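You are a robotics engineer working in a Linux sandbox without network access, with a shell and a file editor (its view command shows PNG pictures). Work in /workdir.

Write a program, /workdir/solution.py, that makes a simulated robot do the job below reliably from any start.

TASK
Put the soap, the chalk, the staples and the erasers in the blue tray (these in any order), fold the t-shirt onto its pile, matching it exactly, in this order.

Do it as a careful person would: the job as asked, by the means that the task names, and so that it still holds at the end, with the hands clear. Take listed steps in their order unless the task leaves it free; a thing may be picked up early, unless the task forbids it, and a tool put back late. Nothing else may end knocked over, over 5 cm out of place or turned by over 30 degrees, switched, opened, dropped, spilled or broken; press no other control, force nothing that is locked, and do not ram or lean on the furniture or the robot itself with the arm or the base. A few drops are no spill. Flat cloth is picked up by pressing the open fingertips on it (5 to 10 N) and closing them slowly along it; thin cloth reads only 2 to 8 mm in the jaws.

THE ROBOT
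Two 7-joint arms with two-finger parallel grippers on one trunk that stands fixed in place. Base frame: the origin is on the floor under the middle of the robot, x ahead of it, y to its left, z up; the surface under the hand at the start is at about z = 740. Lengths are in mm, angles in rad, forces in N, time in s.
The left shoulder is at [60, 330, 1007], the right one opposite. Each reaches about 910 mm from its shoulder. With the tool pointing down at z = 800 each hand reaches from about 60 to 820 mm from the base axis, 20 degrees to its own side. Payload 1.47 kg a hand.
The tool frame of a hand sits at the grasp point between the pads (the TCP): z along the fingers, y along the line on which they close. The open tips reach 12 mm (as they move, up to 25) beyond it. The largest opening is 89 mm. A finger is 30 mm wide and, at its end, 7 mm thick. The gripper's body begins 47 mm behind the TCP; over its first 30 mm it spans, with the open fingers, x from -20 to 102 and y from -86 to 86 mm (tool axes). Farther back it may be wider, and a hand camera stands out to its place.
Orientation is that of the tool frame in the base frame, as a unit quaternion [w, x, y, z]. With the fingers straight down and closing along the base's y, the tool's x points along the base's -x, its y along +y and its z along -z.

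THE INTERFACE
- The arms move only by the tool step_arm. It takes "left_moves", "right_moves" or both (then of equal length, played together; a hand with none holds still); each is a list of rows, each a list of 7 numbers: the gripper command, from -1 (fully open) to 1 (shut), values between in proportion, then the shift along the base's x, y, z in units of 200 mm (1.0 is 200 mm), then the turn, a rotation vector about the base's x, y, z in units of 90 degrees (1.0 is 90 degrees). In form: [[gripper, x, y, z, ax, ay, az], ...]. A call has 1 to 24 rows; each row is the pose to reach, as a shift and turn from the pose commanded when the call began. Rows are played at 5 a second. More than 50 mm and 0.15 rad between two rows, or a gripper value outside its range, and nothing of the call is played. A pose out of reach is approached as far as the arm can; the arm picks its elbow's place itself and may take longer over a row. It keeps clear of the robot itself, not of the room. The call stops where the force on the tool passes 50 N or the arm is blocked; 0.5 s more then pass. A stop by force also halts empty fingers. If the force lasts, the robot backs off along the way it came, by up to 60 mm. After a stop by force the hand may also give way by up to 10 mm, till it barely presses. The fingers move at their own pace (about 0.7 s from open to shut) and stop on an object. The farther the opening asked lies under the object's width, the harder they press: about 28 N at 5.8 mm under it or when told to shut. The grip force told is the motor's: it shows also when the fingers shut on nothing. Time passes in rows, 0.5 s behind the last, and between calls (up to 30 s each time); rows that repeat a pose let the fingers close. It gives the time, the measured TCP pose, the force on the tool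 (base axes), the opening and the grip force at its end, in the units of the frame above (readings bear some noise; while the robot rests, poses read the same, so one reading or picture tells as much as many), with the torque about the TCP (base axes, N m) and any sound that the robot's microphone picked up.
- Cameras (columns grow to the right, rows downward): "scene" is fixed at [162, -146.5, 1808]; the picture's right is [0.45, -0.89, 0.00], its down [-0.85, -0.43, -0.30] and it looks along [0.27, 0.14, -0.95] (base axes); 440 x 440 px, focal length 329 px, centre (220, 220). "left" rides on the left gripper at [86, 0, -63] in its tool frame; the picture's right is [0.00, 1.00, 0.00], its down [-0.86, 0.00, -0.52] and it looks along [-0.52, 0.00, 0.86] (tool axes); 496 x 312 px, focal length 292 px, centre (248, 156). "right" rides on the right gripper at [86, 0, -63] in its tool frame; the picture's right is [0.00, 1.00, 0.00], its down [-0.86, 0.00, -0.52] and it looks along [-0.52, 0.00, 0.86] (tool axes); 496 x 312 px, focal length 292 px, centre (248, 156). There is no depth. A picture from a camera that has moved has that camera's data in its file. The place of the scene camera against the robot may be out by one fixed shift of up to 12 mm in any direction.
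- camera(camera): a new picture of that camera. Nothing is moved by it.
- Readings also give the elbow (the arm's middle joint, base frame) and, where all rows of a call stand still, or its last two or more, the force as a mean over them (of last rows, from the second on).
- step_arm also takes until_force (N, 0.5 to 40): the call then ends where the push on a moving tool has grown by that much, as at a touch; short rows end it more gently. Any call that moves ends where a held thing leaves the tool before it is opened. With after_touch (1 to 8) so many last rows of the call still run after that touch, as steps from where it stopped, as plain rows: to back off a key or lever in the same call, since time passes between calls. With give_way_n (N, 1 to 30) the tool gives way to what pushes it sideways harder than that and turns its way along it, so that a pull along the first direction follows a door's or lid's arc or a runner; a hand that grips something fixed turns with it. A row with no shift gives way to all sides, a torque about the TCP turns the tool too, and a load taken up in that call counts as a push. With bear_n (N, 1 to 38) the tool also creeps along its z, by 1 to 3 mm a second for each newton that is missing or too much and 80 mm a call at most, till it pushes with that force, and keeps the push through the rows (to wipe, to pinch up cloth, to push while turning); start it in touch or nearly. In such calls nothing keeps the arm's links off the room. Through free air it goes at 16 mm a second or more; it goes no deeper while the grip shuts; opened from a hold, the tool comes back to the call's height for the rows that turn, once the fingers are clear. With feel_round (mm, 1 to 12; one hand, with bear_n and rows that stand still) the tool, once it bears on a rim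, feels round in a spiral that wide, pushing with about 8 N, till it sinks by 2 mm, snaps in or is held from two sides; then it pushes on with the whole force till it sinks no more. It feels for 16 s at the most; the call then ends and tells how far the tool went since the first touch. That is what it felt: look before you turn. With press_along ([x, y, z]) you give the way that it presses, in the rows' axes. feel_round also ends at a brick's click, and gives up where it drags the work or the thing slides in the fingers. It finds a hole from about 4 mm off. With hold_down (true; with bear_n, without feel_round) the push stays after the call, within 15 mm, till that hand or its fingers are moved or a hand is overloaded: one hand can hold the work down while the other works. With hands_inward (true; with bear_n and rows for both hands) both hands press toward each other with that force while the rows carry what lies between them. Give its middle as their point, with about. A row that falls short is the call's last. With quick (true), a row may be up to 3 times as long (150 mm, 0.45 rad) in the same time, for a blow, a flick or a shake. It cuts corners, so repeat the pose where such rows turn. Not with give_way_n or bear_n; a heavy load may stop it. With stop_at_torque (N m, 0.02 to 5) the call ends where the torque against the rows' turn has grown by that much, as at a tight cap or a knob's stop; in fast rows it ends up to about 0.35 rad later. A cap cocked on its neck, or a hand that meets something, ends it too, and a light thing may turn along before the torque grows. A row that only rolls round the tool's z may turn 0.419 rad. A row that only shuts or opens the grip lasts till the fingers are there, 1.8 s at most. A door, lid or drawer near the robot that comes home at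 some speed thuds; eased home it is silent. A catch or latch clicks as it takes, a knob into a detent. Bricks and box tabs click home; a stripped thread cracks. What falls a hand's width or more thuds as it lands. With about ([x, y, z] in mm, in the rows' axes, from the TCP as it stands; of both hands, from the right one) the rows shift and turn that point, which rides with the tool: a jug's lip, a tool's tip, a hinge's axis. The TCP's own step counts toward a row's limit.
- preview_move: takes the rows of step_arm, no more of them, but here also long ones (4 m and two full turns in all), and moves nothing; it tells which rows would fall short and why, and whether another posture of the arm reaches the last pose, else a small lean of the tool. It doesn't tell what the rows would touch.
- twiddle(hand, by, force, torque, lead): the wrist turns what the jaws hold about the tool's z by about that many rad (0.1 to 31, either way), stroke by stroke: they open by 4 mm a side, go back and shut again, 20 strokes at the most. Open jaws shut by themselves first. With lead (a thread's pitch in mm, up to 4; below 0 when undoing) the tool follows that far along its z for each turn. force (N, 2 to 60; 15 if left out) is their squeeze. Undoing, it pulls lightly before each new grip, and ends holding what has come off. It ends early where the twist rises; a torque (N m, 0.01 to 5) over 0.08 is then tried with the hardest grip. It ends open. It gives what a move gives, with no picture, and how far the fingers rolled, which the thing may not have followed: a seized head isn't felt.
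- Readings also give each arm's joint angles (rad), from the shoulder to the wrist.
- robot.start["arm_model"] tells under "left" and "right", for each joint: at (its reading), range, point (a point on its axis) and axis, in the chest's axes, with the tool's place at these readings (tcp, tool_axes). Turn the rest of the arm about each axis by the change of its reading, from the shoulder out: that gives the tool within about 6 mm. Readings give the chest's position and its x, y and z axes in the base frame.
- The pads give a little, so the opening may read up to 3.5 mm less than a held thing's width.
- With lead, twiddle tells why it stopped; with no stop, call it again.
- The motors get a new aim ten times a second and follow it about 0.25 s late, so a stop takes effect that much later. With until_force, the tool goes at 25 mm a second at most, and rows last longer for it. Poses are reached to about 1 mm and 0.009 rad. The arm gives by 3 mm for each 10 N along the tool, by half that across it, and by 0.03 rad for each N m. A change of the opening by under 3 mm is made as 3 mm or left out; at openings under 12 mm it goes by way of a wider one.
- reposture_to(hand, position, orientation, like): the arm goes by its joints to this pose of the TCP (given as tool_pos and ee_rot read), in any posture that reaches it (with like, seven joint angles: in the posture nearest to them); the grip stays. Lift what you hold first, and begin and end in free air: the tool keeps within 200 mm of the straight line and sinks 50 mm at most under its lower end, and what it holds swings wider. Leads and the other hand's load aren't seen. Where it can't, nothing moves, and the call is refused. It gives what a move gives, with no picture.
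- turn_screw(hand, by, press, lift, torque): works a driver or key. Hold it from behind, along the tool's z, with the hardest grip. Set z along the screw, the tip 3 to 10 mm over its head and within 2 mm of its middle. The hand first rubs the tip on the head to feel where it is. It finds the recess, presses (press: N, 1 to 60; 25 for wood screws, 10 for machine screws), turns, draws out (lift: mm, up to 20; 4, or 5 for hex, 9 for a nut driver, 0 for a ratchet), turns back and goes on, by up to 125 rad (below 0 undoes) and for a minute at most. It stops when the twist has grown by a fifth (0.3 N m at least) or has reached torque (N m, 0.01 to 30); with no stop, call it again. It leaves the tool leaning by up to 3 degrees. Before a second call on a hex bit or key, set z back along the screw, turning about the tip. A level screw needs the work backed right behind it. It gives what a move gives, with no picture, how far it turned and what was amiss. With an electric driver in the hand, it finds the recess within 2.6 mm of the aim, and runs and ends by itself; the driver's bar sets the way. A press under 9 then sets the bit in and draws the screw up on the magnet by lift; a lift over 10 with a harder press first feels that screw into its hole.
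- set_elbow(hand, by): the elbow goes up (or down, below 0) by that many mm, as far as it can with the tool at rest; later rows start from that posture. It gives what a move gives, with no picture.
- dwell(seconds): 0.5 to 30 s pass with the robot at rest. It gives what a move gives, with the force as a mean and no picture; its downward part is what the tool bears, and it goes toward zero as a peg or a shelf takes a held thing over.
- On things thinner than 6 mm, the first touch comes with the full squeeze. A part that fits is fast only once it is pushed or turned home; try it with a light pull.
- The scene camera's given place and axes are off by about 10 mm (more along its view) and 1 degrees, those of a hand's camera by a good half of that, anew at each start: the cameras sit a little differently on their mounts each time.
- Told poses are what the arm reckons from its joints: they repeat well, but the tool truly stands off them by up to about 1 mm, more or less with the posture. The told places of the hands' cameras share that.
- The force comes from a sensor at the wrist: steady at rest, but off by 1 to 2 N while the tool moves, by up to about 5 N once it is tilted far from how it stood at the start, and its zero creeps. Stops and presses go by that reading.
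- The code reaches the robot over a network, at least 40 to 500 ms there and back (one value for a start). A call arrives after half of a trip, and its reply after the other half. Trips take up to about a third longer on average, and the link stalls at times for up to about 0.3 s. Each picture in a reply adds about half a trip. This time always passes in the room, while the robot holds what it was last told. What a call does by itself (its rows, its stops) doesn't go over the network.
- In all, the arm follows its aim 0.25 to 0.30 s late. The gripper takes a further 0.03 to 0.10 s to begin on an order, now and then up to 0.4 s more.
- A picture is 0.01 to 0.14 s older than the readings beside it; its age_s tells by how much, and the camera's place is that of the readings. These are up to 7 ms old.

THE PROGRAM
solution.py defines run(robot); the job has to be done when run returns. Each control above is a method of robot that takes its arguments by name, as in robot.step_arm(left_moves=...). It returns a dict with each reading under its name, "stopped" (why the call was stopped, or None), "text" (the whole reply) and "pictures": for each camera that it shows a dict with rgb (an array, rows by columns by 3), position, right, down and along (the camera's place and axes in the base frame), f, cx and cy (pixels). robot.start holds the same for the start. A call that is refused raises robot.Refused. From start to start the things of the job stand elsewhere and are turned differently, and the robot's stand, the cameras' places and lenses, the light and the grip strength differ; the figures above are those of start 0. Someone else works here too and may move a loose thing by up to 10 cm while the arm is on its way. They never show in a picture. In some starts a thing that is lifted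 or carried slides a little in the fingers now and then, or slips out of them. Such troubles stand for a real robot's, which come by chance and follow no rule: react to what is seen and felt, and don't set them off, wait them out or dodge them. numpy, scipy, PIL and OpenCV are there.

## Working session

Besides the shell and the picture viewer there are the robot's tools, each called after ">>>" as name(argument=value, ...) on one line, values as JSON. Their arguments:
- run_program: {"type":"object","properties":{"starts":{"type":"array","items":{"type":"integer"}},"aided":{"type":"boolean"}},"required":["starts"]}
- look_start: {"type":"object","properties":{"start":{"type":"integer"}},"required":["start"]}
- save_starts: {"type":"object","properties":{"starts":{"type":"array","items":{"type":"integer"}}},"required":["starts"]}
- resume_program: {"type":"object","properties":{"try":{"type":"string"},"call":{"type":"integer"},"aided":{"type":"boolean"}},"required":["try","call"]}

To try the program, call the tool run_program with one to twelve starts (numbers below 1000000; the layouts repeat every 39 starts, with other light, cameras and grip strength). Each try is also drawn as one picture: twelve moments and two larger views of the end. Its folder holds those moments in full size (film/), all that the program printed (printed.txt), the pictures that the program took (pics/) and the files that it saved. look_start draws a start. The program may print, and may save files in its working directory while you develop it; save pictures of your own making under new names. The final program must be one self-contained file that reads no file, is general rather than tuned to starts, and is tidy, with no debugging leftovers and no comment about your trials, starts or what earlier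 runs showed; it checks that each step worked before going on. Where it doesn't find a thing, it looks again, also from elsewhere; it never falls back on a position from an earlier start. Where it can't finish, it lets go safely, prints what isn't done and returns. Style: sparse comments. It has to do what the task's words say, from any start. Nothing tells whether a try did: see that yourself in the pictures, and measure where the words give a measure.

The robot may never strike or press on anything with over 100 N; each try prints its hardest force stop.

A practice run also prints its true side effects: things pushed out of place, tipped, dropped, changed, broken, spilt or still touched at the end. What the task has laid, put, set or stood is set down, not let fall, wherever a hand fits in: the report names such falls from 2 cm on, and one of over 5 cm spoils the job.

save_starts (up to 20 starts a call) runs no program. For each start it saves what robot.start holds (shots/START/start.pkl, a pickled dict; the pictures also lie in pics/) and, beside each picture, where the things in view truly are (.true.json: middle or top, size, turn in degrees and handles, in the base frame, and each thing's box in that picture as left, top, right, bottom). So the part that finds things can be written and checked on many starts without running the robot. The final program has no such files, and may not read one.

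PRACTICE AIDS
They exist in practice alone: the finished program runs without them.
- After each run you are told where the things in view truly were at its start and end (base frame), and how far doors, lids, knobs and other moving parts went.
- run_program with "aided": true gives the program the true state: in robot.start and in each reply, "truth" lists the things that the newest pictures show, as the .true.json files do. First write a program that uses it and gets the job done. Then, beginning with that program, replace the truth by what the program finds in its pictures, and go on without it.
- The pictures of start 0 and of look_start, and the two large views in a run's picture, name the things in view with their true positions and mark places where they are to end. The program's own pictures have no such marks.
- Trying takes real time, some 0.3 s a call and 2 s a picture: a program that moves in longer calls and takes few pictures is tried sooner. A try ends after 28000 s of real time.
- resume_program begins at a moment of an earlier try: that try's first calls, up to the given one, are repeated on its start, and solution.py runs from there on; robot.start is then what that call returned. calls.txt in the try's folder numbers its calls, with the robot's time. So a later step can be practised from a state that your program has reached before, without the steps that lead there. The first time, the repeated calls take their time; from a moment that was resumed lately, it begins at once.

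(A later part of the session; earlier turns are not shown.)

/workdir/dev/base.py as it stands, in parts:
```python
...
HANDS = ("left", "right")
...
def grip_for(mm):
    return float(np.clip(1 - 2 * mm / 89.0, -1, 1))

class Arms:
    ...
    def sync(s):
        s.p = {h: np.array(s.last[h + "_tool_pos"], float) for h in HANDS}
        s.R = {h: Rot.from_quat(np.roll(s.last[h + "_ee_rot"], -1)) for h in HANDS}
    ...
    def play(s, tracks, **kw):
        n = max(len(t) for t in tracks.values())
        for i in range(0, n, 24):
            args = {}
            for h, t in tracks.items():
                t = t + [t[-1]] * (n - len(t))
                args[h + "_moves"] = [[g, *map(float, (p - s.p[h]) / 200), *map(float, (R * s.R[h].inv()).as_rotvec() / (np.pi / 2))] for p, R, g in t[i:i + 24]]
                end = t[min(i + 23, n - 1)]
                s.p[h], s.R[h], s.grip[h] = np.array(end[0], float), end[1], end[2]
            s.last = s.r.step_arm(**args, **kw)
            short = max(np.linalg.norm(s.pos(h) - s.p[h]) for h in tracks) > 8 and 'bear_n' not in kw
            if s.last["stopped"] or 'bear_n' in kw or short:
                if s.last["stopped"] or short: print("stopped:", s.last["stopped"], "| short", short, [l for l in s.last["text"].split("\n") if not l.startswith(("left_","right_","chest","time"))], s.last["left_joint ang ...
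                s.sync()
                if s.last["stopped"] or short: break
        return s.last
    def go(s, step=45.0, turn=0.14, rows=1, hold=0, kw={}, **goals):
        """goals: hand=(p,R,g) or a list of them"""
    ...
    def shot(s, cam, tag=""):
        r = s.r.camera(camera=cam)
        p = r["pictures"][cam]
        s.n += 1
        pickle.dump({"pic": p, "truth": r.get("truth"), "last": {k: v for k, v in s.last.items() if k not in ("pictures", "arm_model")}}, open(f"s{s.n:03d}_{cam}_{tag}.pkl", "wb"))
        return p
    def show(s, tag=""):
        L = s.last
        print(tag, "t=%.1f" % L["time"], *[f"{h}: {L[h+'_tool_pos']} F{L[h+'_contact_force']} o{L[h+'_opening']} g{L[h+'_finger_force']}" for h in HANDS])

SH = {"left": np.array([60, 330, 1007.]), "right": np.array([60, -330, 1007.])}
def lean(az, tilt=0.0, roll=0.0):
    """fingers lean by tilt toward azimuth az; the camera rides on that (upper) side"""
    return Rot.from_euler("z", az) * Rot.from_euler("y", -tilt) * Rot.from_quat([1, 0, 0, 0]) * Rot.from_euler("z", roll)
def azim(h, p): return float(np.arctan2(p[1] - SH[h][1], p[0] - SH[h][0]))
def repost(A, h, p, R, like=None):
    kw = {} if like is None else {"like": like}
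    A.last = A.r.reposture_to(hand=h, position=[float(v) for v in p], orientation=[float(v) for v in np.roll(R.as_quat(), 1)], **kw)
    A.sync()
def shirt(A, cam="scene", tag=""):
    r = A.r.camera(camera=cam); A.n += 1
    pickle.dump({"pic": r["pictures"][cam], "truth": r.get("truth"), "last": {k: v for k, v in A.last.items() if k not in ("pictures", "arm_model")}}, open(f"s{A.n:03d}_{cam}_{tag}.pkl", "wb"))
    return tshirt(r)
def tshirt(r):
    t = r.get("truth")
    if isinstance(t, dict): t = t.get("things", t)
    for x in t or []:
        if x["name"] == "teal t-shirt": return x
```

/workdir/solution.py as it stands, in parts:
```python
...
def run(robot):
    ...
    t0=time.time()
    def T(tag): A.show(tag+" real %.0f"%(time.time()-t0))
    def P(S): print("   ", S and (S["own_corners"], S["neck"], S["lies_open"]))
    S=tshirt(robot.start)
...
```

View /workdir/v/a.png

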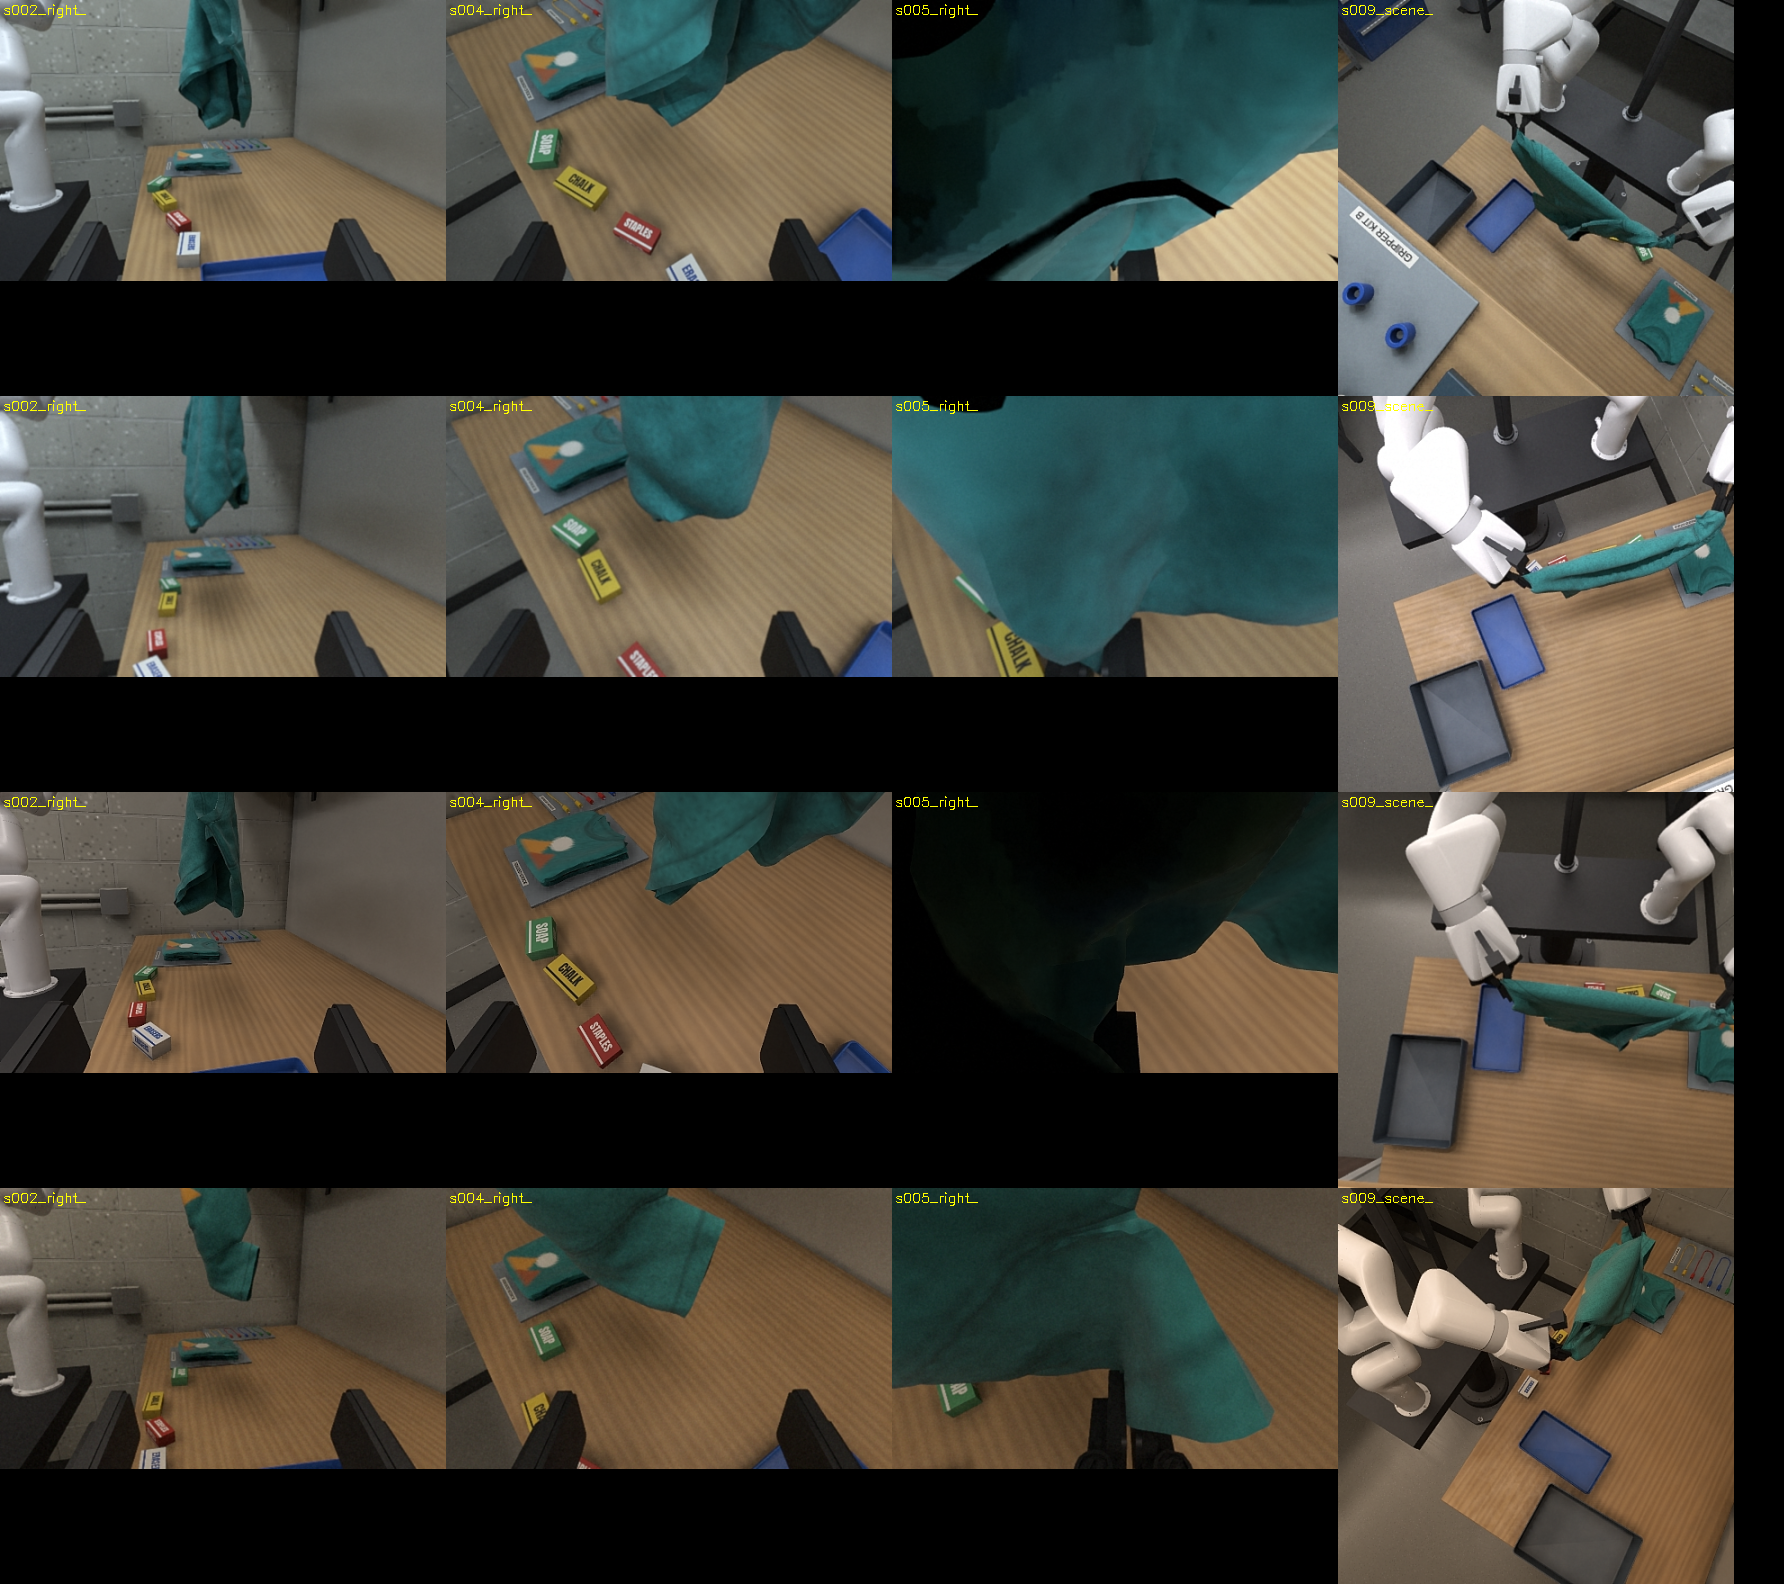

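```bash
cd /workdir; cat > dev/e4.py <<'E'
def preview(A,h,wps):
    rows=[[A.grip[h],*map(float,(np.array(p)-A.p[h])/200),*map(float,(R*A.R[h].inv()).as_rotvec()/(np.pi/2))] for p,R in wps]
    return A.r.preview_move(**{h+"_moves":rows})
def run(robot):
    A = Arms(robot)
    t0=time.time()
    def T(tag): A.show(tag+" real %.0f"%(time.time()-t0))
    repost(A,"left",[450,250,1050],lean(0,0.3),like=[0.2,-0.3,0,1.3,0,1.3,0])
    repost(A,"right",[400,-250,1050],lean(0,0.3),like=[0.2,-0.3,0,1.3,0,1.3,0])
    first=True
    for x in (210,250,290):
      for az in (1.57,-1.57):
        r=preview(A,"left",[([x+80,330,900],lean(az*0.5)),([x,330,880],lean(az)),([x,330,770],lean(az))])
        if first: print(list(r.keys())); first=False
        print(x,az,r["text"].replace("\n"," | ")[:420])
    for d in (700,715,730):
        r=preview(A,"left",[([60+d*.7,330-d*.714,880],lean(-1.57)),([60+d*.7,330-d*.714,770],lean(-1.57))])
        print(d,r["text"].replace("\n"," | ")[:420])
    # gripper timing in air
    for seq in ([1],[-1],[0],[1],[-1],[.7],[1],[0],[1,1,1],[-1],[0],[.4,.8,1],[0]):
        t=A.last["time"]
        A.play({"right":[(A.p["right"],A.R["right"],g) for g in seq]})
        print(seq,"dt %.2f"%(A.last["time"]-t),A.last["right_opening"],A.last["right_finger_force"])
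    for g in (1,0):
        t=A.last["time"]
        A.play({"right":[(A.p["right"]+[0,0,(3 if g else -3)*(i+1)/3],A.R["right"],g) for i in range(3)]})
        print("moving",g,"dt %.2f"%(A.last["time"]-t),A.last["right_opening"],A.last["right_finger_force"])
    # tip length
    for tilt in (0,0.5):
      for mm in (89,70,50,30,0):
        A.go(right=([420,-370,790],lean(0,tilt),grip_for(mm)),hold=2)
        A.go(right=([420,-370,740],),step=10,kw=dict(until_force=4)); 
        A.last=robot.dwell(seconds=0.5); A.sync()
        print("tilt",tilt,"open",A.last["right_opening"],A.last["right_tool_pos"],A.last["right_contact_force"])
    A.go(right=([420,-370,890],))
    A.shot("scene")
    T("end")
E
sed -i 's/if s.last\["stopped"\] or short: print/if (s.last["stopped"] or short) and "until_force" not in kw: print/' dev/base.py
cat dev/base.py dev/e4.py > solution.py
```

```text
(no output)
```

>>> run_program(starts=[15])

```text
start 15: the program ran to its end; ended at 91 s after 58 calls; force stops 0; side effects: none; picture: runs/007_start15/film.png
truly, at the start (base frame, mm): soap middle [248.0, 324.0, 754.0], turned -82.0 degrees; soft tray top [418.0, -173.0, 744.0], turned -87.0 degrees; chalk middle [302.0, 219.0, 752.0], turned -106.0 degrees; staples middle [262.0, 105.0, 753.0], turned -121.0 degrees; erasers middle [253.0, -32.0, 755.0], turned -75.0 degrees; teal t-shirt middle [497.0, 154.0, 772.0], its own corners (two of the hem, then the upper outer ends) [[576.0, 159.0, 741.0], [504.0, 150.0, 741.0], [448.0, 252.0, 741.0], [552.0, 77.0, 741.0]], the middle of its top edge [413.0, 176.0, 745.0], 20% lying open; soft goods tote middle [625.0, -393.0, 785.0], turned -90.0 degrees; blue tray middle [418.0, -173.0, 755.0], turned -87.0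 degrees
truly, at the end (base frame, mm): soap middle [248.0, 324.0, 754.0], turned -82.0 degrees; soft tray top [418.0, -173.0, 744.0], turned -87.0 degrees; chalk middle [302.0, 219.0, 752.0], turned -106.0 degrees; staples middle [262.0, 105.0, 753.0], turned -121.0 degrees; erasers middle [253.0, -32.0, 755.0], turned -75.0 degrees; teal t-shirt middle [497.0, 154.0, 772.0], its own corners (two of the hem, then the upper outer ends) [[576.0, 159.0, 741.0], [504.0, 150.0, 741.0], [448.0, 252.0, 741.0], [552.0, 77.0, 741.0]], the middle of its top edge [413.0, 176.0, 745.0], 20% lying open; soft goods tote middle [625.0, -393.0, 785.0], turned -90.0 degrees; blue tray middle [418.0, -173.0, 755.0], turned -87.0 degrees; folded teal t-shirt middle [388.0, 507.0, 779.0], turned -94.0 degrees; folded teal t-shirt middle [398.0, 505.0, 758.0], turned -97.0 degrees; pile board middle [386.0, 511.0, 744.0], turned -96.0 degrees
['stopped', 'text', 'left hand would fall short', 'pictures']
210 1.57 left hand would fall short: row 2, 3 (row 2: the arm would meet the robot's body; short by 5.0 mm and 0.052 rad; no clear posture reaches the last pose from here; it does with the tool turned by [0.0, 0.262, 0.0] rad about the base axes)
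210 -1.57 left hand would fall short: row 2, 3 (row 2: the arm would meet the robot's body; short by 3.0 mm and 0.035 rad; no clear posture reaches the last pose from here; it does with the tool turned by [-0.192, 0.192, 0.0] rad about the base axes)
250 1.57 every row is in reach
250 -1.57 every row is in reach
290 1.57 every row is in reach
290 -1.57 every row is in reach
700 every row is in reach
715 every row is in reach
730 left hand would fall short: row 1, 2 (row 1: the arm is stretched; short by 17.0 mm and 0.052 rad; no clear posture reaches the last pose from here; it does with the tool turned by [-0.192, -0.192, 0.0] rad about the base axes)
[1] dt 4.20 0.0 22.8
[-1] dt 1.70 88.8 0.1
[0] dt 1.50 44.8 0.1
[1] dt 1.40 0.0 22.6
[-1] dt 1.60 88.8 0.1
[0.7] dt 1.70 13.5 0.0
[1] dt 1.20 0.0 22.9
[0] dt 1.50 44.0 0.1
[1, 1, 1] dt 1.90 0.0 22.3
[-1] dt 1.60 88.8 0.0
[0] dt 1.50 44.0 0.0
[0.4, 0.8, 1] dt 2.10 0.0 22.7
[0] dt 1.40 44.8 0.1
moving 1 dt 1.90 0.0 21.4
moving 0 dt 1.80 44.8 0.1
tilt 0 open 88.8 [419.7, -370.7, 752.2] [0.2, 0.0, 0.6]
tilt 0 open 70.0 [419.9, -369.6, 758.7] [0.3, -0.2, 0.8]
tilt 0 open 49.5 [420.2, -369.8, 762.8] [0.0, 0.0, 0.4]
tilt 0 open 29.5 [419.7, -369.7, 765.0] [-0.2, 0.1, 0.1]
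tilt 0 open 0.0 [420.6, -370.3, 764.1] [-0.2, 0.0, 0.0]
tilt 0.5 open 88.8 [419.9, -370.0, 758.0] [-0.5, 0.6, 0.9]
tilt 0.5 open 70.0 [420.1, -370.6, 763.6] [0.3, 0.9, 0.6]
tilt 0.5 open 50.0 [419.9, -369.5, 767.1] [-0.9, 0.9, 1.1]
tilt 0.5 open 30.0 [420.5, -369.6, 769.0] [-0.5, 1.2, 1.5]
tilt 0.5 open 0.0 [419.5, -369.9, 768.6] [-0.4, 1.0, 0.7]
end real 84 t=90.1 left: [450.1, 250.0, 1050.1] F[-0.4, -0.3, 0.2] o88.8 g0.0 right: [419.1, -371.2, 889.6] F[-0.5, 1.1, -0.2] o0.0 g22.0
```

```bash
cd /workdir; cat >> dev/base.py <<'E'

T0=time.time()
def log(*a):
    with open("log.txt","a") as f: print("[%.0f]"%(time.time()-T0),*a,file=f)
def status(A,tag):
    L=A.last
    log(tag,"t=%.1f"%L["time"],*[f"{h[0]}:{L[h+'_tool_pos']} F{L[h+'_contact_force']} o{L[h+'_opening']} g{L[h+'_finger_force']}" for h in HANDS])
def wrap(a): return (a+np.pi)%(2*np.pi)-np.pi
def near_axis(a,ref): return ref+wrap(2*(a-ref))/2
def V(xy,z): return np.array([xy[0],xy[1],z],float)
def unit(a): return np.array([np.cos(a),np.sin(a)])
def radial(h,p): return float(np.hypot(p[0]-SH[h][0],p[1]-SH[h][1]))
def tipoff(R): return R.apply([0,0,24.])
def tilt_for(h,p):
    return float(np.interp(radial(h,p),[690,750,790,820,845],[0,.2,.38,.55,.8]))
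PARK={"left":([400,430,1050],lean(0,0.2)),"right":([400,-330,1050],lean(0.2,0.2))}
def setup(A):
    repost(A,"left",[450,250,1050],lean(0,0.3),like=[0.2,-0.3,0,1.3,0,1.3,0])
    repost(A,"right",[400,-250,1050],lean(0,0.3),like=[0.2,-0.3,0,1.3,0,1.3,0])
def boxes_aided(A):
    t={x["name"]:x for x in A.r.start["truth"]}
    tr=t["blue tray"]; ax=unit(np.radians(tr["yaw"]+90)); lat=np.array([-ax[1],ax[0]])
    plan=[("soap","left",-93,20),("erasers","right",93,-20),("staples","right",31,20),("chalk","right" if radial("right",t["chalk"]["centre"])<700 else "left",-31,-20)]
    for n,h,a,b in plan:
        o="right" if h=="left" else "left"; sg=-1 if h=="left" else 1
        c=t[n]["centre"]; w=t[n]["size"][1]
        az=near_axis(np.radians(t[n]["yaw"]),sg*np.pi/2); q=np.array(tr["centre"][:2])+a*ax+b*lat
        A.go(**{h:[(V(c,860),lean(az),grip_for(w+25)),(V(c,771),)],o:PARK[o]})
        A.go(**{h:(None,None,1)})
        az=near_axis(np.radians(tr["yaw"]),sg*np.pi/2)
        A.go(**{h:[(V(c,850),),(V(q,850),lean(az)),(V(q,790),),(V(q,775.5),)]})
        A.go(**{h:(None,None,grip_for(w+8))})
        A.go(**{h:(V(q,880),)})
    A.go(right=PARK["right"]); status(A,"boxes")
def cam_pose(xy,z,az=0.0):
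    R=lean(az,0.544)
    return V(xy,z)-R.apply([86,0,-63]),R
def look(A,xy,tag,z=1300):
    p,R=cam_pose(xy,z)
    w={}
    for h,goal in (("left",(p,R,-1)),("right",PARK["right"]+(-1,))):
        w[h]=[(A.p[h]+[0,0,max(0,860-A.p[h][2])],),goal]
    A.go(**w)
    S=shirt(A,"left",tag); log(tag,S and (S["own_corners"],S["neck"],S["lies_open"]))
    return S
def grasp_pose(h,xy,az,z=745):
    """fingertips at xy; az is the direction across the closing line"""
    rad=azim(h,xy); t=tilt_for(h,xy); az=near_axis(az,rad)
    if t>0:
        lim=np.interp(t,[0,.2,.55],[1.2,.7,.25]); az=rad+np.clip(az-rad,-lim,lim)
    R=lean(az,t)
    return V(xy,z+15*np.sin(t))-tipoff(R),R
def pinch(A,spots,width=46,force=7):
    w={}
    for h,(xy,az) in spots.items():
        p,R=grasp_pose(h,xy,az)
        w[h]=[(p+[0,0,90],R,grip_for(width)),(p,)]
    A.go(**w); status(A,"down")
    g=dict(A.grip)
    A.go(**{h:(None,None,1) for h in spots},kw=dict(bear_n=force)); status(A,"pinch")
def tips(A,h): return A.p[h]+tipoff(A.R[h])
def hold_pose(h,tip,az=None,tilt=None):
    R=lean(azim(h,tip) if az is None else az,tilt_for(h,tip) if tilt is None else tilt)
    return np.array(tip,float)-tipoff(R),R
def lay(A,D,yc,x0,x1,drop,step=35):
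    """hands D apart about yc; the hanging cloth first touches at x0; the hands end at x1"""
    def both(x,z,d=D):
        return {h:hold_pose(h,[x,yc+s*d/2,z],az=-s*0.5,tilt=max(0.25,tilt_for(h,[x,yc+s*d/2])+0.05)) for h,s in (("left",1),("right",-1))}
    def run(pts,**k):
        ws=[both(*p) for p in pts]
        A.go(left=[w["left"] for w in ws],right=[w["right"] for w in ws],**k)
    top=740+drop+40
    A.go(**{h:(V(A.p[h],max(A.p[h][2],top-60)),) for h in HANDS})
    run([(x0,top)],hold=2); status(A,"hung")
    A.shot("scene","hung")
    s=np.sign(x1-x0)
    run([(x0+s*40,740+drop-10),(x1-s*70,790),(x1,752)],step=step); status(A,"laid")
    A.go(left=(None,None,grip_for(40)),right=(None,None,grip_for(40)))
E
sed -i 's/print("stopped:"/log("stopped:"/' dev/base.py
cat > dev/e5.py <<'E'
def corner_spot(S,i,inset=16):
    C=np.array(S["own_corners"])[:,:2]; c=np.array(S["centre"][:2])
    d=C[i]-c; d/=np.linalg.norm(d)
    return C[i]-d*inset, np.arctan2(d[1],d[0])+np.pi/2
def two(A,S,i,j):
    a,b=corner_spot(S,i),corner_spot(S,j)
    if radial("right",a[0])-radial("left",a[0])<radial("right",b[0])-radial("left",b[0]): a,b=b,a
    pinch(A,{"left":a,"right":b})
def run(robot):
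    A = Arms(robot)
    S=tshirt(robot.start); c=np.array(S["centre"])
    sx,sy=round(c[0]/50)*50,round(c[1]/25)*25
    setup(A); boxes_aided(A)
    pinch(A,{"left":corner_spot(S,2,12)},width=40)
    H=np.array([max(480,sx-120),sy-80,1290.])
    A.go(left=[(V(A.p["left"],950),),hold_pose("left",H,tilt=0.9)], right=([H[0]-60,H[1]-430,1050],lean(1.2,1.57+0.3),-1),hold=4)
    status(A,"lifted")
    S=shirt(A,"right","hang"); log(S["own_corners"])
    C=np.array(S["own_corners"]); k=int(np.argmin(C[:,2]-[30,30,0,0])); low=C[k]
    R=lean(0.9,1.15); z=R.apply([0,0,1.]); tgt=low+[0,0,15]-z*8
    A.go(right=[(tgt-130*z,R,grip_for(70)),(tgt,)]); A.go(right=(None,None,1)); status(A,"grab")
    D=np.linalg.norm(tips(A,"left")-tips(A,"right"))
    edge=sx-300; yc=sy-20
    away=sy%50==0
    x0,x1=(max(edge+10,300),max(edge+10,300)+300) if away else (max(edge+30,330)+320,max(edge+30,330))
    m=np.array([H[0],yc,1100])
    A.go(left=hold_pose("left",m+[0,D/2-20,0],az=-0.5,tilt=0.6),right=hold_pose("right",m-[0,D/2-20,0],az=0.5,tilt=0.6))
    lay(A,D-5,yc,x0,x1,260)
    ctr=[max(edge,280)+210,sy-10]
    S=look(A,ctr,"diag")
    j={0:3,1:2,2:1,3:0}[k]
    two(A,S,k,j)
    x0,x1=(max(edge+10,300),max(edge+10,300)+370) if away else (max(edge+30,330)+370,max(edge+30,330))
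    lay(A,245,yc,x0,x1,350)
    S=look(A,ctr,"side")
    two(A,S,0,1)
    lay(A,245,yc,x0,x1,350)
    S=look(A,ctr,"hem")
E
cat dev/base.py dev/e5.py > solution.py
```

```text
(no output)
```

>>> run_program(starts=[0,1,3,6,7,9,14,18,19,23,29,36], aided=true)

```text
start 0: the program ran to its end; ended at 121 s after 56 calls; force stops 0; side effects: none; picture: runs/008_start0/film.png
truly, at the start (base frame, mm): soap middle [382.0, 377.0, 754.0], turned -98.0 degrees; soft tray top [518.0, -132.0, 744.0], turned -88.0 degrees; chalk middle [403.0, 259.0, 752.0], turned -92.0 degrees; staples middle [369.0, 123.0, 753.0], turned -116.0 degrees; erasers middle [397.0, 20.0, 755.0], turned -94.0 degrees; teal t-shirt middle [597.0, 204.0, 772.0], its own corners (two of the hem, then the upper outer ends) [[676.0, 209.0, 741.0], [604.0, 200.0, 741.0], [547.0, 302.0, 741.0], [652.0, 127.0, 741.0]], the middle of its top edge [513.0, 226.0, 745.0], 20% lying open; blue tray middle [518.0, -132.0, 755.0], turned -88.0 degrees
truly, at the end (base frame, mm): soap middle [463.0, -108.0, 758.0], turned -90.0 degrees; soft tray top [557.0, -128.0, 744.0], turned -90.0 degrees; chalk middle [525.0, -148.0, 756.0], turned -90.0 degrees; staples middle [587.0, -108.0, 757.0], turned -90.0 degrees; erasers middle [651.0, -148.0, 759.0], turned -90.0 degrees; teal t-shirt middle [525.0, 211.0, 747.0], its own corners (two of the hem, then the upper outer ends) [[634.0, -41.0, 754.0], [486.0, 159.0, 742.0], [613.0, 400.0, 744.0], [333.0, 96.0, 743.0]], the middle of its top edge [415.0, 337.0, 742.0], 66% lying open; blue tray middle [557.0, -128.0, 755.0], turned -90.0 degrees; soft goods tote middle [712.0, -340.0, 785.0], turned -90.0 degrees

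start 1: the program ran to its end; ended at 107 s after 56 calls; force stops 0; side effects: none; picture: runs/008_start1/film.png
truly, at the start (base frame, mm): soap middle [297.0, 427.0, 754.0], turned -95.0 degrees; soft tray top [458.0, -50.0, 744.0], turned -95.0 degrees; chalk middle [294.0, 284.0, 752.0], turned -103.0 degrees; staples middle [258.0, 185.0, 753.0], turned -102.0 degrees; erasers middle [265.0, 45.0, 755.0], turned -72.0 degrees; teal t-shirt middle [500.0, 276.0, 775.0], its own corners (two of the hem, then the upper outer ends) [[507.0, 320.0, 741.0], [527.0, 270.0, 742.0], [509.0, 161.0, 741.0], [442.0, 316.0, 741.0]], the middle of its top edge [499.0, 247.0, 796.0], 18% lying open; blue tray middle [458.0, -50.0, 755.0], turned -95.0 degrees
truly, at the end (base frame, mm): soap middle [366.0, -22.0, 758.0], turned -95.0 degrees; soft tray top [457.0, -50.0, 744.0], turned -95.0 degrees; chalk middle [425.0, -67.0, 756.0], turned -95.0 degrees; staples middle [490.0, -33.0, 757.0], turned -95.0 degrees; erasers middle [550.0, -78.0, 759.0], turned -95.0 degrees; teal t-shirt middle [547.0, 237.0, 758.0], its own corners (two of the hem, then the upper outer ends) [[551.0, 9.0, 774.0], [517.0, 164.0, 751.0], [515.0, 460.0, 753.0], [523.0, 133.0, 741.0]], the middle of its top edge [545.0, 352.0, 742.0], 28% lying open; soft goods tote middle [657.0, -290.0, 785.0], turned -90.0 degrees; blue tray middle [457.0, -50.0, 755.0], turned -95.0 degrees

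start 3: the program ran to its end; ended at 135 s after 56 calls; force stops 1, the hardest at 50 N; side effects: none; picture: runs/008_start3/film.png
truly, at the start (base frame, mm): soap middle [415.0, 314.0, 754.0], turned -76.0 degrees; soft tray top [574.0, -169.0, 744.0], turned -94.0 degrees; chalk middle [393.0, 202.0, 752.0], turned -95.0 degrees; staples middle [427.0, 103.0, 753.0], turned -86.0 degrees; erasers middle [392.0, -13.0, 755.0], turned -85.0 degrees; teal t-shirt middle [650.0, 150.0, 775.0], its own corners (two of the hem, then the upper outer ends) [[643.0, 106.0, 741.0], [623.0, 156.0, 742.0], [640.0, 266.0, 741.0], [708.0, 110.0, 741.0]], the middle of its top edge [651.0, 180.0, 796.0], 18% lying open; blue tray middle [574.0, -169.0, 755.0], turned -94.0 degrees; folded teal t-shirt middle [565.0, 502.0, 779.0], turned -92.0 degrees
truly, at the end (base frame, mm): soap middle [490.0, -136.0, 758.0], turned -91.0 degrees; soft tray top [582.0, -159.0, 744.0], turned -91.0 degrees; chalk middle [551.0, -178.0, 756.0], turned -92.0 degrees; staples middle [614.0, -140.0, 757.0], turned -92.0 degrees; erasers middle [678.0, -182.0, 759.0], turned -92.0 degrees; teal t-shirt middle [658.0, 233.0, 757.0], its own corners (two of the hem, then the upper outer ends) [[741.0, 41.0, 753.0], [766.0, 258.0, 742.0], [512.0, 201.0, 741.0], [619.0, 208.0, 741.0]], the middle of its top edge [615.0, 299.0, 741.0], 35% lying open; blue tray middle [582.0, -159.0, 755.0], turned -91.0 degrees; soft goods tote middle [762.0, -390.0, 785.0], turned -90.0 degrees

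start 6: the program ran to its end; ended at 115 s after 56 calls; force stops 0; side effects: none; picture: runs/008_start6/film.png
truly, at the start (base frame, mm): soap middle [341.0, 368.0, 754.0], turned -87.0 degrees; soft tray top [504.0, -118.0, 744.0], turned -92.0 degrees; chalk middle [361.0, 243.0, 752.0], turned -119.0 degrees; staples middle [291.0, 123.0, 753.0], turned -90.0 degrees; erasers middle [318.0, -8.0, 755.0], turned -76.0 degrees; teal t-shirt middle [550.0, 226.0, 775.0], its own corners (two of the hem, then the upper outer ends) [[557.0, 270.0, 741.0], [577.0, 220.0, 742.0], [559.0, 111.0, 741.0], [492.0, 266.0, 741.0]], the middle of its top edge [549.0, 197.0, 796.0], 18% lying open; blue tray middle [504.0, -118.0, 755.0], turned -92.0 degrees; soft goods tote middle [662.0, -340.0, 785.0], turned -90.0 degrees
truly, at the end (base frame, mm): soap middle [412.0, -96.0, 758.0], turned -92.0 degrees; soft tray top [504.0, -118.0, 744.0], turned -92.0 degrees; chalk middle [472.0, -137.0, 756.0], turned -91.0 degrees; staples middle [536.0, -99.0, 757.0], turned -92.0 degrees; erasers middle [598.0, -141.0, 759.0], turned -92.0 degrees; teal t-shirt middle [575.0, 179.0, 757.0], its own corners (two of the hem, then the upper outer ends) [[591.0, -43.0, 746.0], [550.0, 103.0, 758.0], [554.0, 400.0, 754.0], [558.0, 79.0, 741.0]], the middle of its top edge [588.0, 299.0, 742.0], 29% lying open; blue tray middle [504.0, -118.0, 755.0], turned -92.0 degrees; soft goods tote middle [662.0, -340.0, 785.0], turned -90.0 degrees

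start 7: the program ran to its end; ended at 129 s after 56 calls; force stops 1, the hardest at 55 N; side effects: erasers was let fall 4 cm into its place; picture: runs/008_start7/film.png
truly, at the start (base frame, mm): soap middle [373.0, 331.0, 754.0], turned -112.0 degrees; soft tray top [515.0, -185.0, 744.0], turned -90.0 degrees; chalk middle [377.0, 226.0, 752.0], turned -79.0 degrees; staples middle [368.0, 109.0, 753.0], turned -90.0 degrees; erasers middle [402.0, 4.0, 755.0], turned -55.0 degrees; teal t-shirt middle [603.0, 172.0, 772.0], its own corners (two of the hem, then the upper outer ends) [[524.0, 168.0, 741.0], [596.0, 177.0, 741.0], [652.0, 74.0, 741.0], [548.0, 249.0, 741.0]], the middle of its top edge [687.0, 150.0, 745.0], 21% lying open; blue tray middle [515.0, -185.0, 755.0], turned -90.0 degrees; soft goods tote middle [712.0, -390.0, 785.0], turned -90.0 degrees
truly, at the end (base frame, mm): soap middle [418.0, -167.0, 758.0], turned -90.0 degrees; soft tray top [511.0, -184.0, 744.0], turned -90.0 degrees; chalk middle [484.0, -205.0, 756.0], turned -90.0 degrees; staples middle [546.0, -165.0, 757.0], turned -90.0 degrees; erasers middle [396.0, -14.0, 755.0], turned -60.0 degrees; teal t-shirt middle [489.0, 171.0, 750.0], its own corners (two of the hem, then the upper outer ends) [[289.0, 37.0, 750.0], [495.0, 6.0, 741.0], [634.0, 141.0, 753.0], [324.0, 319.0, 762.0]], the middle of its top edge [563.0, 312.0, 742.0], 64% lying open; blue tray middle [511.0, -184.0, 755.0], turned -90.0 degrees; soft goods tote middle [712.0, -390.0, 785.0], turned -90.0 degrees

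start 9: the program ran to its end; ended at 135 s after 56 calls; force stops 0; side effects: none; picture: runs/008_start9/film.png
truly, at the start (base frame, mm): soap middle [352.0, 477.0, 754.0], turned -98.0 degrees; soft tray top [470.0, -38.0, 744.0], turned -90.0 degrees; chalk middle [345.0, 346.0, 752.0], turned -112.0 degrees; staples middle [344.0, 246.0, 753.0], turned -122.0 degrees; erasers middle [301.0, 112.0, 755.0], turned -95.0 degrees; teal t-shirt middle [550.0, 300.0, 775.0], its own corners (two of the hem, then the upper outer ends) [[543.0, 256.0, 741.0], [523.0, 306.0, 742.0], [540.0, 416.0, 741.0], [608.0, 261.0, 741.0]], the middle of its top edge [550.0, 330.0, 796.0], 18% lying open; blue tray middle [470.0, -38.0, 755.0], turned -90.0 degrees; soft goods tote middle [647.0, -241.0, 785.0], turned -91.0 degrees
truly, at the end (base frame, mm): soap middle [377.0, -18.0, 758.0], turned -90.0 degrees; soft tray top [470.0, -37.0, 744.0], turned -90.0 degrees; chalk middle [439.0, -58.0, 756.0], turned -90.0 degrees; staples middle [501.0, -19.0, 757.0], turned -90.0 degrees; erasers middle [567.0, -58.0, 759.0], turned -90.0 degrees; teal t-shirt middle [485.0, 301.0, 749.0], its own corners (two of the hem, then the upper outer ends) [[641.0, 113.0, 744.0], [720.0, 361.0, 750.0], [427.0, 422.0, 741.0], [323.0, 162.0, 741.0]], the middle of its top edge [321.0, 380.0, 758.0], 66% lying open; soft goods tote middle [647.0, -241.0, 785.0], turned -91.0 degrees; blue tray middle [470.0, -37.0, 755.0], turned -90.0 degrees

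start 14: the program ran to its end; ended at 126 s after 56 calls; force stops 0; side effects: none; picture: runs/008_start14/film.png
truly, at the start (base frame, mm): soap middle [252.0, 378.0, 754.0], turned -72.0 degrees; soft tray top [409.0, -121.0, 744.0], turned -86.0 degrees; chalk middle [253.0, 239.0, 752.0], turned -68.0 degrees; staples middle [289.0, 123.0, 753.0], turned -71.0 degrees; erasers middle [313.0, 32.0, 755.0], turned -88.0 degrees; teal t-shirt middle [497.0, 204.0, 772.0], its own corners (two of the hem, then the upper outer ends) [[576.0, 209.0, 741.0], [504.0, 200.0, 741.0], [447.0, 302.0, 741.0], [552.0, 127.0, 741.0]], the middle of its top edge [413.0, 226.0, 745.0], 20% lying open; blue tray middle [409.0, -121.0, 755.0], turned -86.0 degrees; soft goods tote middle [612.0, -340.0, 785.0], turned -90.0 degrees
truly, at the end (base frame, mm): soap middle [316.0, -108.0, 758.0], turned -86.0 degrees; soft tray top [410.0, -121.0, 744.0], turned -86.0 degrees; chalk middle [381.0, -143.0, 756.0], turned -85.0 degrees; staples middle [440.0, -99.0, 757.0], turned -86.0 degrees; erasers middle [507.0, -135.0, 759.0], turned -86.0 degrees; teal t-shirt middle [605.0, 242.0, 755.0], its own corners (two of the hem, then the upper outer ends) [[698.0, 23.0, 742.0], [608.0, 240.0, 746.0], [486.0, 264.0, 741.0], [546.0, 174.0, 741.0]], the middle of its top edge [536.0, 404.0, 742.0], 34% lying open; soft goods tote middle [612.0, -340.0, 785.0], turned -90.0 degrees; blue tray middle [410.0, -121.0, 755.0], turned -86.0 degrees

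start 18: the program ran to its end; ended at 102 s after 56 calls; force stops 0; side effects: none; picture: runs/008_start18/film.png
truly, at the start (base frame, mm): soap middle [361.0, 359.0, 754.0], turned -114.0 degrees; soft tray top [502.0, -120.0, 744.0], turned -92.0 degrees; chalk middle [325.0, 257.0, 752.0], turned -92.0 degrees; staples middle [318.0, 167.0, 753.0], turned -91.0 degrees; erasers middle [301.0, -11.0, 755.0], turned -93.0 degrees; teal t-shirt middle [553.0, 222.0, 772.0], its own corners (two of the hem, then the upper outer ends) [[474.0, 218.0, 741.0], [546.0, 227.0, 741.0], [602.0, 124.0, 741.0], [498.0, 299.0, 741.0]], the middle of its top edge [637.0, 200.0, 745.0], 21% lying open; blue tray middle [502.0, -120.0, 755.0], turned -92.0 degrees; folded teal t-shirt middle [453.0, 547.0, 779.0], turned -92.0 degrees; soft goods tote middle [673.0, -339.0, 785.0], turned -91.0 degrees; folded teal t-shirt middle [463.0, 547.0, 758.0], turned -95.0 degrees; pile board middle [451.0, 551.0, 744.0], turned -94.0 degrees
truly, at the end (base frame, mm): soap middle [409.0, -97.0, 758.0], turned -92.0 degrees; soft tray top [502.0, -120.0, 744.0], turned -92.0 degrees; chalk middle [470.0, -139.0, 756.0], turned -92.0 degrees; staples middle [534.0, -102.0, 757.0], turned -92.0 degrees; erasers middle [597.0, -143.0, 759.0], turned -92.0 degrees; teal t-shirt middle [572.0, 251.0, 758.0], its own corners (two of the hem, then the upper outer ends) [[562.0, 7.0, 742.0], [591.0, 214.0, 742.0], [666.0, 436.0, 760.0], [544.0, 117.0, 741.0]], the middle of its top edge [634.0, 297.0, 742.0], 28% lying open; blue tray middle [502.0, -120.0, 755.0], turned -92.0 degrees; soft goods tote middle [673.0, -339.0, 785.0], turned -91.0 degrees

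start 19: the program ran to its end; ended at 148 s after 56 calls; force stops 0; side effects: none; picture: runs/008_start19/film.png
truly, at the start (base frame, mm): soap middle [455.0, 421.0, 754.0], turned -104.0 degrees; soft tray top [532.0, -84.0, 744.0], turned -86.0 degrees; chalk middle [387.0, 301.0, 752.0], turned -86.0 degrees; staples middle [450.0, 196.0, 753.0], turned -94.0 degrees; erasers middle [435.0, 73.0, 755.0], turned -82.0 degrees; teal t-shirt middle [647.0, 254.0, 772.0], its own corners (two of the hem, then the upper outer ends) [[726.0, 259.0, 741.0], [654.0, 250.0, 741.0], [597.0, 352.0, 741.0], [702.0, 177.0, 741.0]], the middle of its top edge [563.0, 276.0, 745.0], 20% lying open; blue tray middle [532.0, -84.0, 755.0], turned -86.0 degrees
truly, at the end (base frame, mm): soap middle [471.0, -51.0, 758.0], turned -85.0 degrees; soft tray top [567.0, -62.0, 744.0], turned -85.0 degrees; chalk middle [537.0, -86.0, 756.0], turned -85.0 degrees; staples middle [594.0, -41.0, 757.0], turned -85.0 degrees; erasers middle [662.0, -75.0, 759.0], turned -85.0 degrees; teal t-shirt middle [529.0, 221.0, 747.0], its own corners (two of the hem, then the upper outer ends) [[743.0, 367.0, 757.0], [742.0, 101.0, 742.0], [460.0, 47.0, 744.0], [423.0, 430.0, 745.0]], the middle of its top edge [351.0, 218.0, 742.0], 84% lying open; blue tray middle [567.0, -62.0, 755.0], turned -85.0 degrees

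start 23: the program ran to its end; ended at 144 s after 56 calls; force stops 1, the hardest at 50 N; side effects: none; picture: runs/008_start23/film.png
truly, at the start (base frame, mm): soap middle [350.0, 363.0, 754.0], turned -104.0 degrees; soft tray top [544.0, -138.0, 744.0], turned -90.0 degrees; chalk middle [386.0, 262.0, 752.0], turned -70.0 degrees; staples middle [380.0, 154.0, 753.0], turned -118.0 degrees; erasers middle [376.0, 24.0, 755.0], turned -71.0 degrees; teal t-shirt middle [600.0, 200.0, 775.0], its own corners (two of the hem, then the upper outer ends) [[593.0, 156.0, 741.0], [573.0, 206.0, 742.0], [590.0, 316.0, 741.0], [658.0, 161.0, 741.0]], the middle of its top edge [601.0, 230.0, 796.0], 18% lying open; blue tray middle [544.0, -138.0, 755.0], turned -90.0 degrees
truly, at the end (base frame, mm): soap middle [479.0, -129.0, 758.0], turned -96.0 degrees; soft tray top [573.0, -154.0, 744.0], turned -94.0 degrees; chalk middle [538.0, -171.0, 756.0], turned -94.0 degrees; staples middle [604.0, -135.0, 757.0], turned -94.0 degrees; erasers middle [666.0, -179.0, 759.0], turned -95.0 degrees; teal t-shirt middle [602.0, 292.0, 759.0], its own corners (two of the hem, then the upper outer ends) [[593.0, 213.0, 742.0], [676.0, 282.0, 755.0], [419.0, 351.0, 744.0], [624.0, 278.0, 741.0]], the middle of its top edge [524.0, 329.0, 741.0], 26% lying open; blue tray middle [573.0, -154.0, 755.0], turned -94.0 degrees; soft goods tote middle [721.0, -345.0, 785.0], turned -89.0 degrees

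start 29: the program ran to its end; ended at 99 s after 56 calls; force stops 0; side effects: soft chalk was dropped, not set down; chalk was let fall 6 cm into its place; picture: runs/008_start29/film.png
truly, at the start (base frame, mm): soap middle [358.0, 428.0, 754.0], turned -112.0 degrees; soft tray top [434.0, -86.0, 744.0], turned -91.0 degrees; chalk middle [316.0, 308.0, 752.0], turned -95.0 degrees; staples middle [345.0, 171.0, 753.0], turned -70.0 degrees; erasers middle [313.0, 73.0, 755.0], turned -66.0 degrees; teal t-shirt middle [553.0, 272.0, 772.0], its own corners (two of the hem, then the upper outer ends) [[474.0, 268.0, 741.0], [546.0, 277.0, 741.0], [602.0, 174.0, 741.0], [498.0, 349.0, 741.0]], the middle of its top edge [637.0, 250.0, 745.0], 21% lying open; blue tray middle [434.0, -86.0, 755.0], turned -91.0 degrees; soft goods tote middle [668.0, -290.0, 785.0], turned -90.0 degrees
truly, at the end (base frame, mm): soap middle [341.0, -65.0, 758.0], turned -91.0 degrees; soft tray top [434.0, -86.0, 744.0], turned -91.0 degrees; chalk middle [319.0, 294.0, 752.0], turned -97.0 degrees; staples middle [466.0, -67.0, 757.0], turned -91.0 degrees; erasers middle [530.0, -108.0, 759.0], turned -91.0 degrees; teal t-shirt middle [562.0, 290.0, 759.0], its own corners (two of the hem, then the upper outer ends) [[552.0, 56.0, 742.0], [566.0, 251.0, 751.0], [567.0, 484.0, 772.0], [544.0, 156.0, 741.0]], the middle of its top edge [632.0, 336.0, 743.0], 25% lying open; blue tray middle [434.0, -86.0, 755.0], turned -91.0 degrees; soft goods tote middle [668.0, -290.0, 785.0], turned -90.0 degrees

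start 36: the program ran to its end; ended at 144 s after 56 calls; force stops 1, the hardest at 50 N; side effects: none; picture: runs/008_start36/film.png
truly, at the start (base frame, mm): soap middle [357.0, 287.0, 754.0], turned -87.0 degrees; soft tray top [468.0, -225.0, 744.0], turned -88.0 degrees; chalk middle [300.0, 156.0, 752.0], turned -97.0 degrees; staples middle [346.0, 37.0, 753.0], turned -116.0 degrees; erasers middle [303.0, -71.0, 755.0], turned -78.0 degrees; teal t-shirt middle [550.0, 126.0, 775.0], its own corners (two of the hem, then the upper outer ends) [[557.0, 170.0, 741.0], [577.0, 120.0, 742.0], [559.0, 11.0, 741.0], [492.0, 166.0, 741.0]], the middle of its top edge [549.0, 97.0, 796.0], 18% lying open; blue tray middle [468.0, -225.0, 755.0], turned -88.0 degrees; soft goods tote middle [662.0, -440.0, 785.0], turned -90.0 degrees
truly, at the end (base frame, mm): soap middle [374.0, -209.0, 758.0], turned -88.0 degrees; soft tray top [467.0, -225.0, 744.0], turned -87.0 degrees; chalk middle [438.0, -246.0, 756.0], turned -88.0 degrees; staples middle [498.0, -204.0, 757.0], turned -88.0 degrees; erasers middle [562.0, -243.0, 759.0], turned -88.0 degrees; teal t-shirt middle [642.0, 94.0, 758.0], its own corners (two of the hem, then the upper outer ends) [[559.0, 213.0, 742.0], [570.0, -33.0, 746.0], [725.0, -57.0, 741.0], [700.0, 234.0, 741.0]], the middle of its top edge [644.0, 94.0, 747.0], 35% lying open; blue tray middle [467.0, -225.0, 755.0], turned -87.0 degrees; soft goods tote middle [662.0, -440.0, 785.0], turned -90.0 degrees
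```

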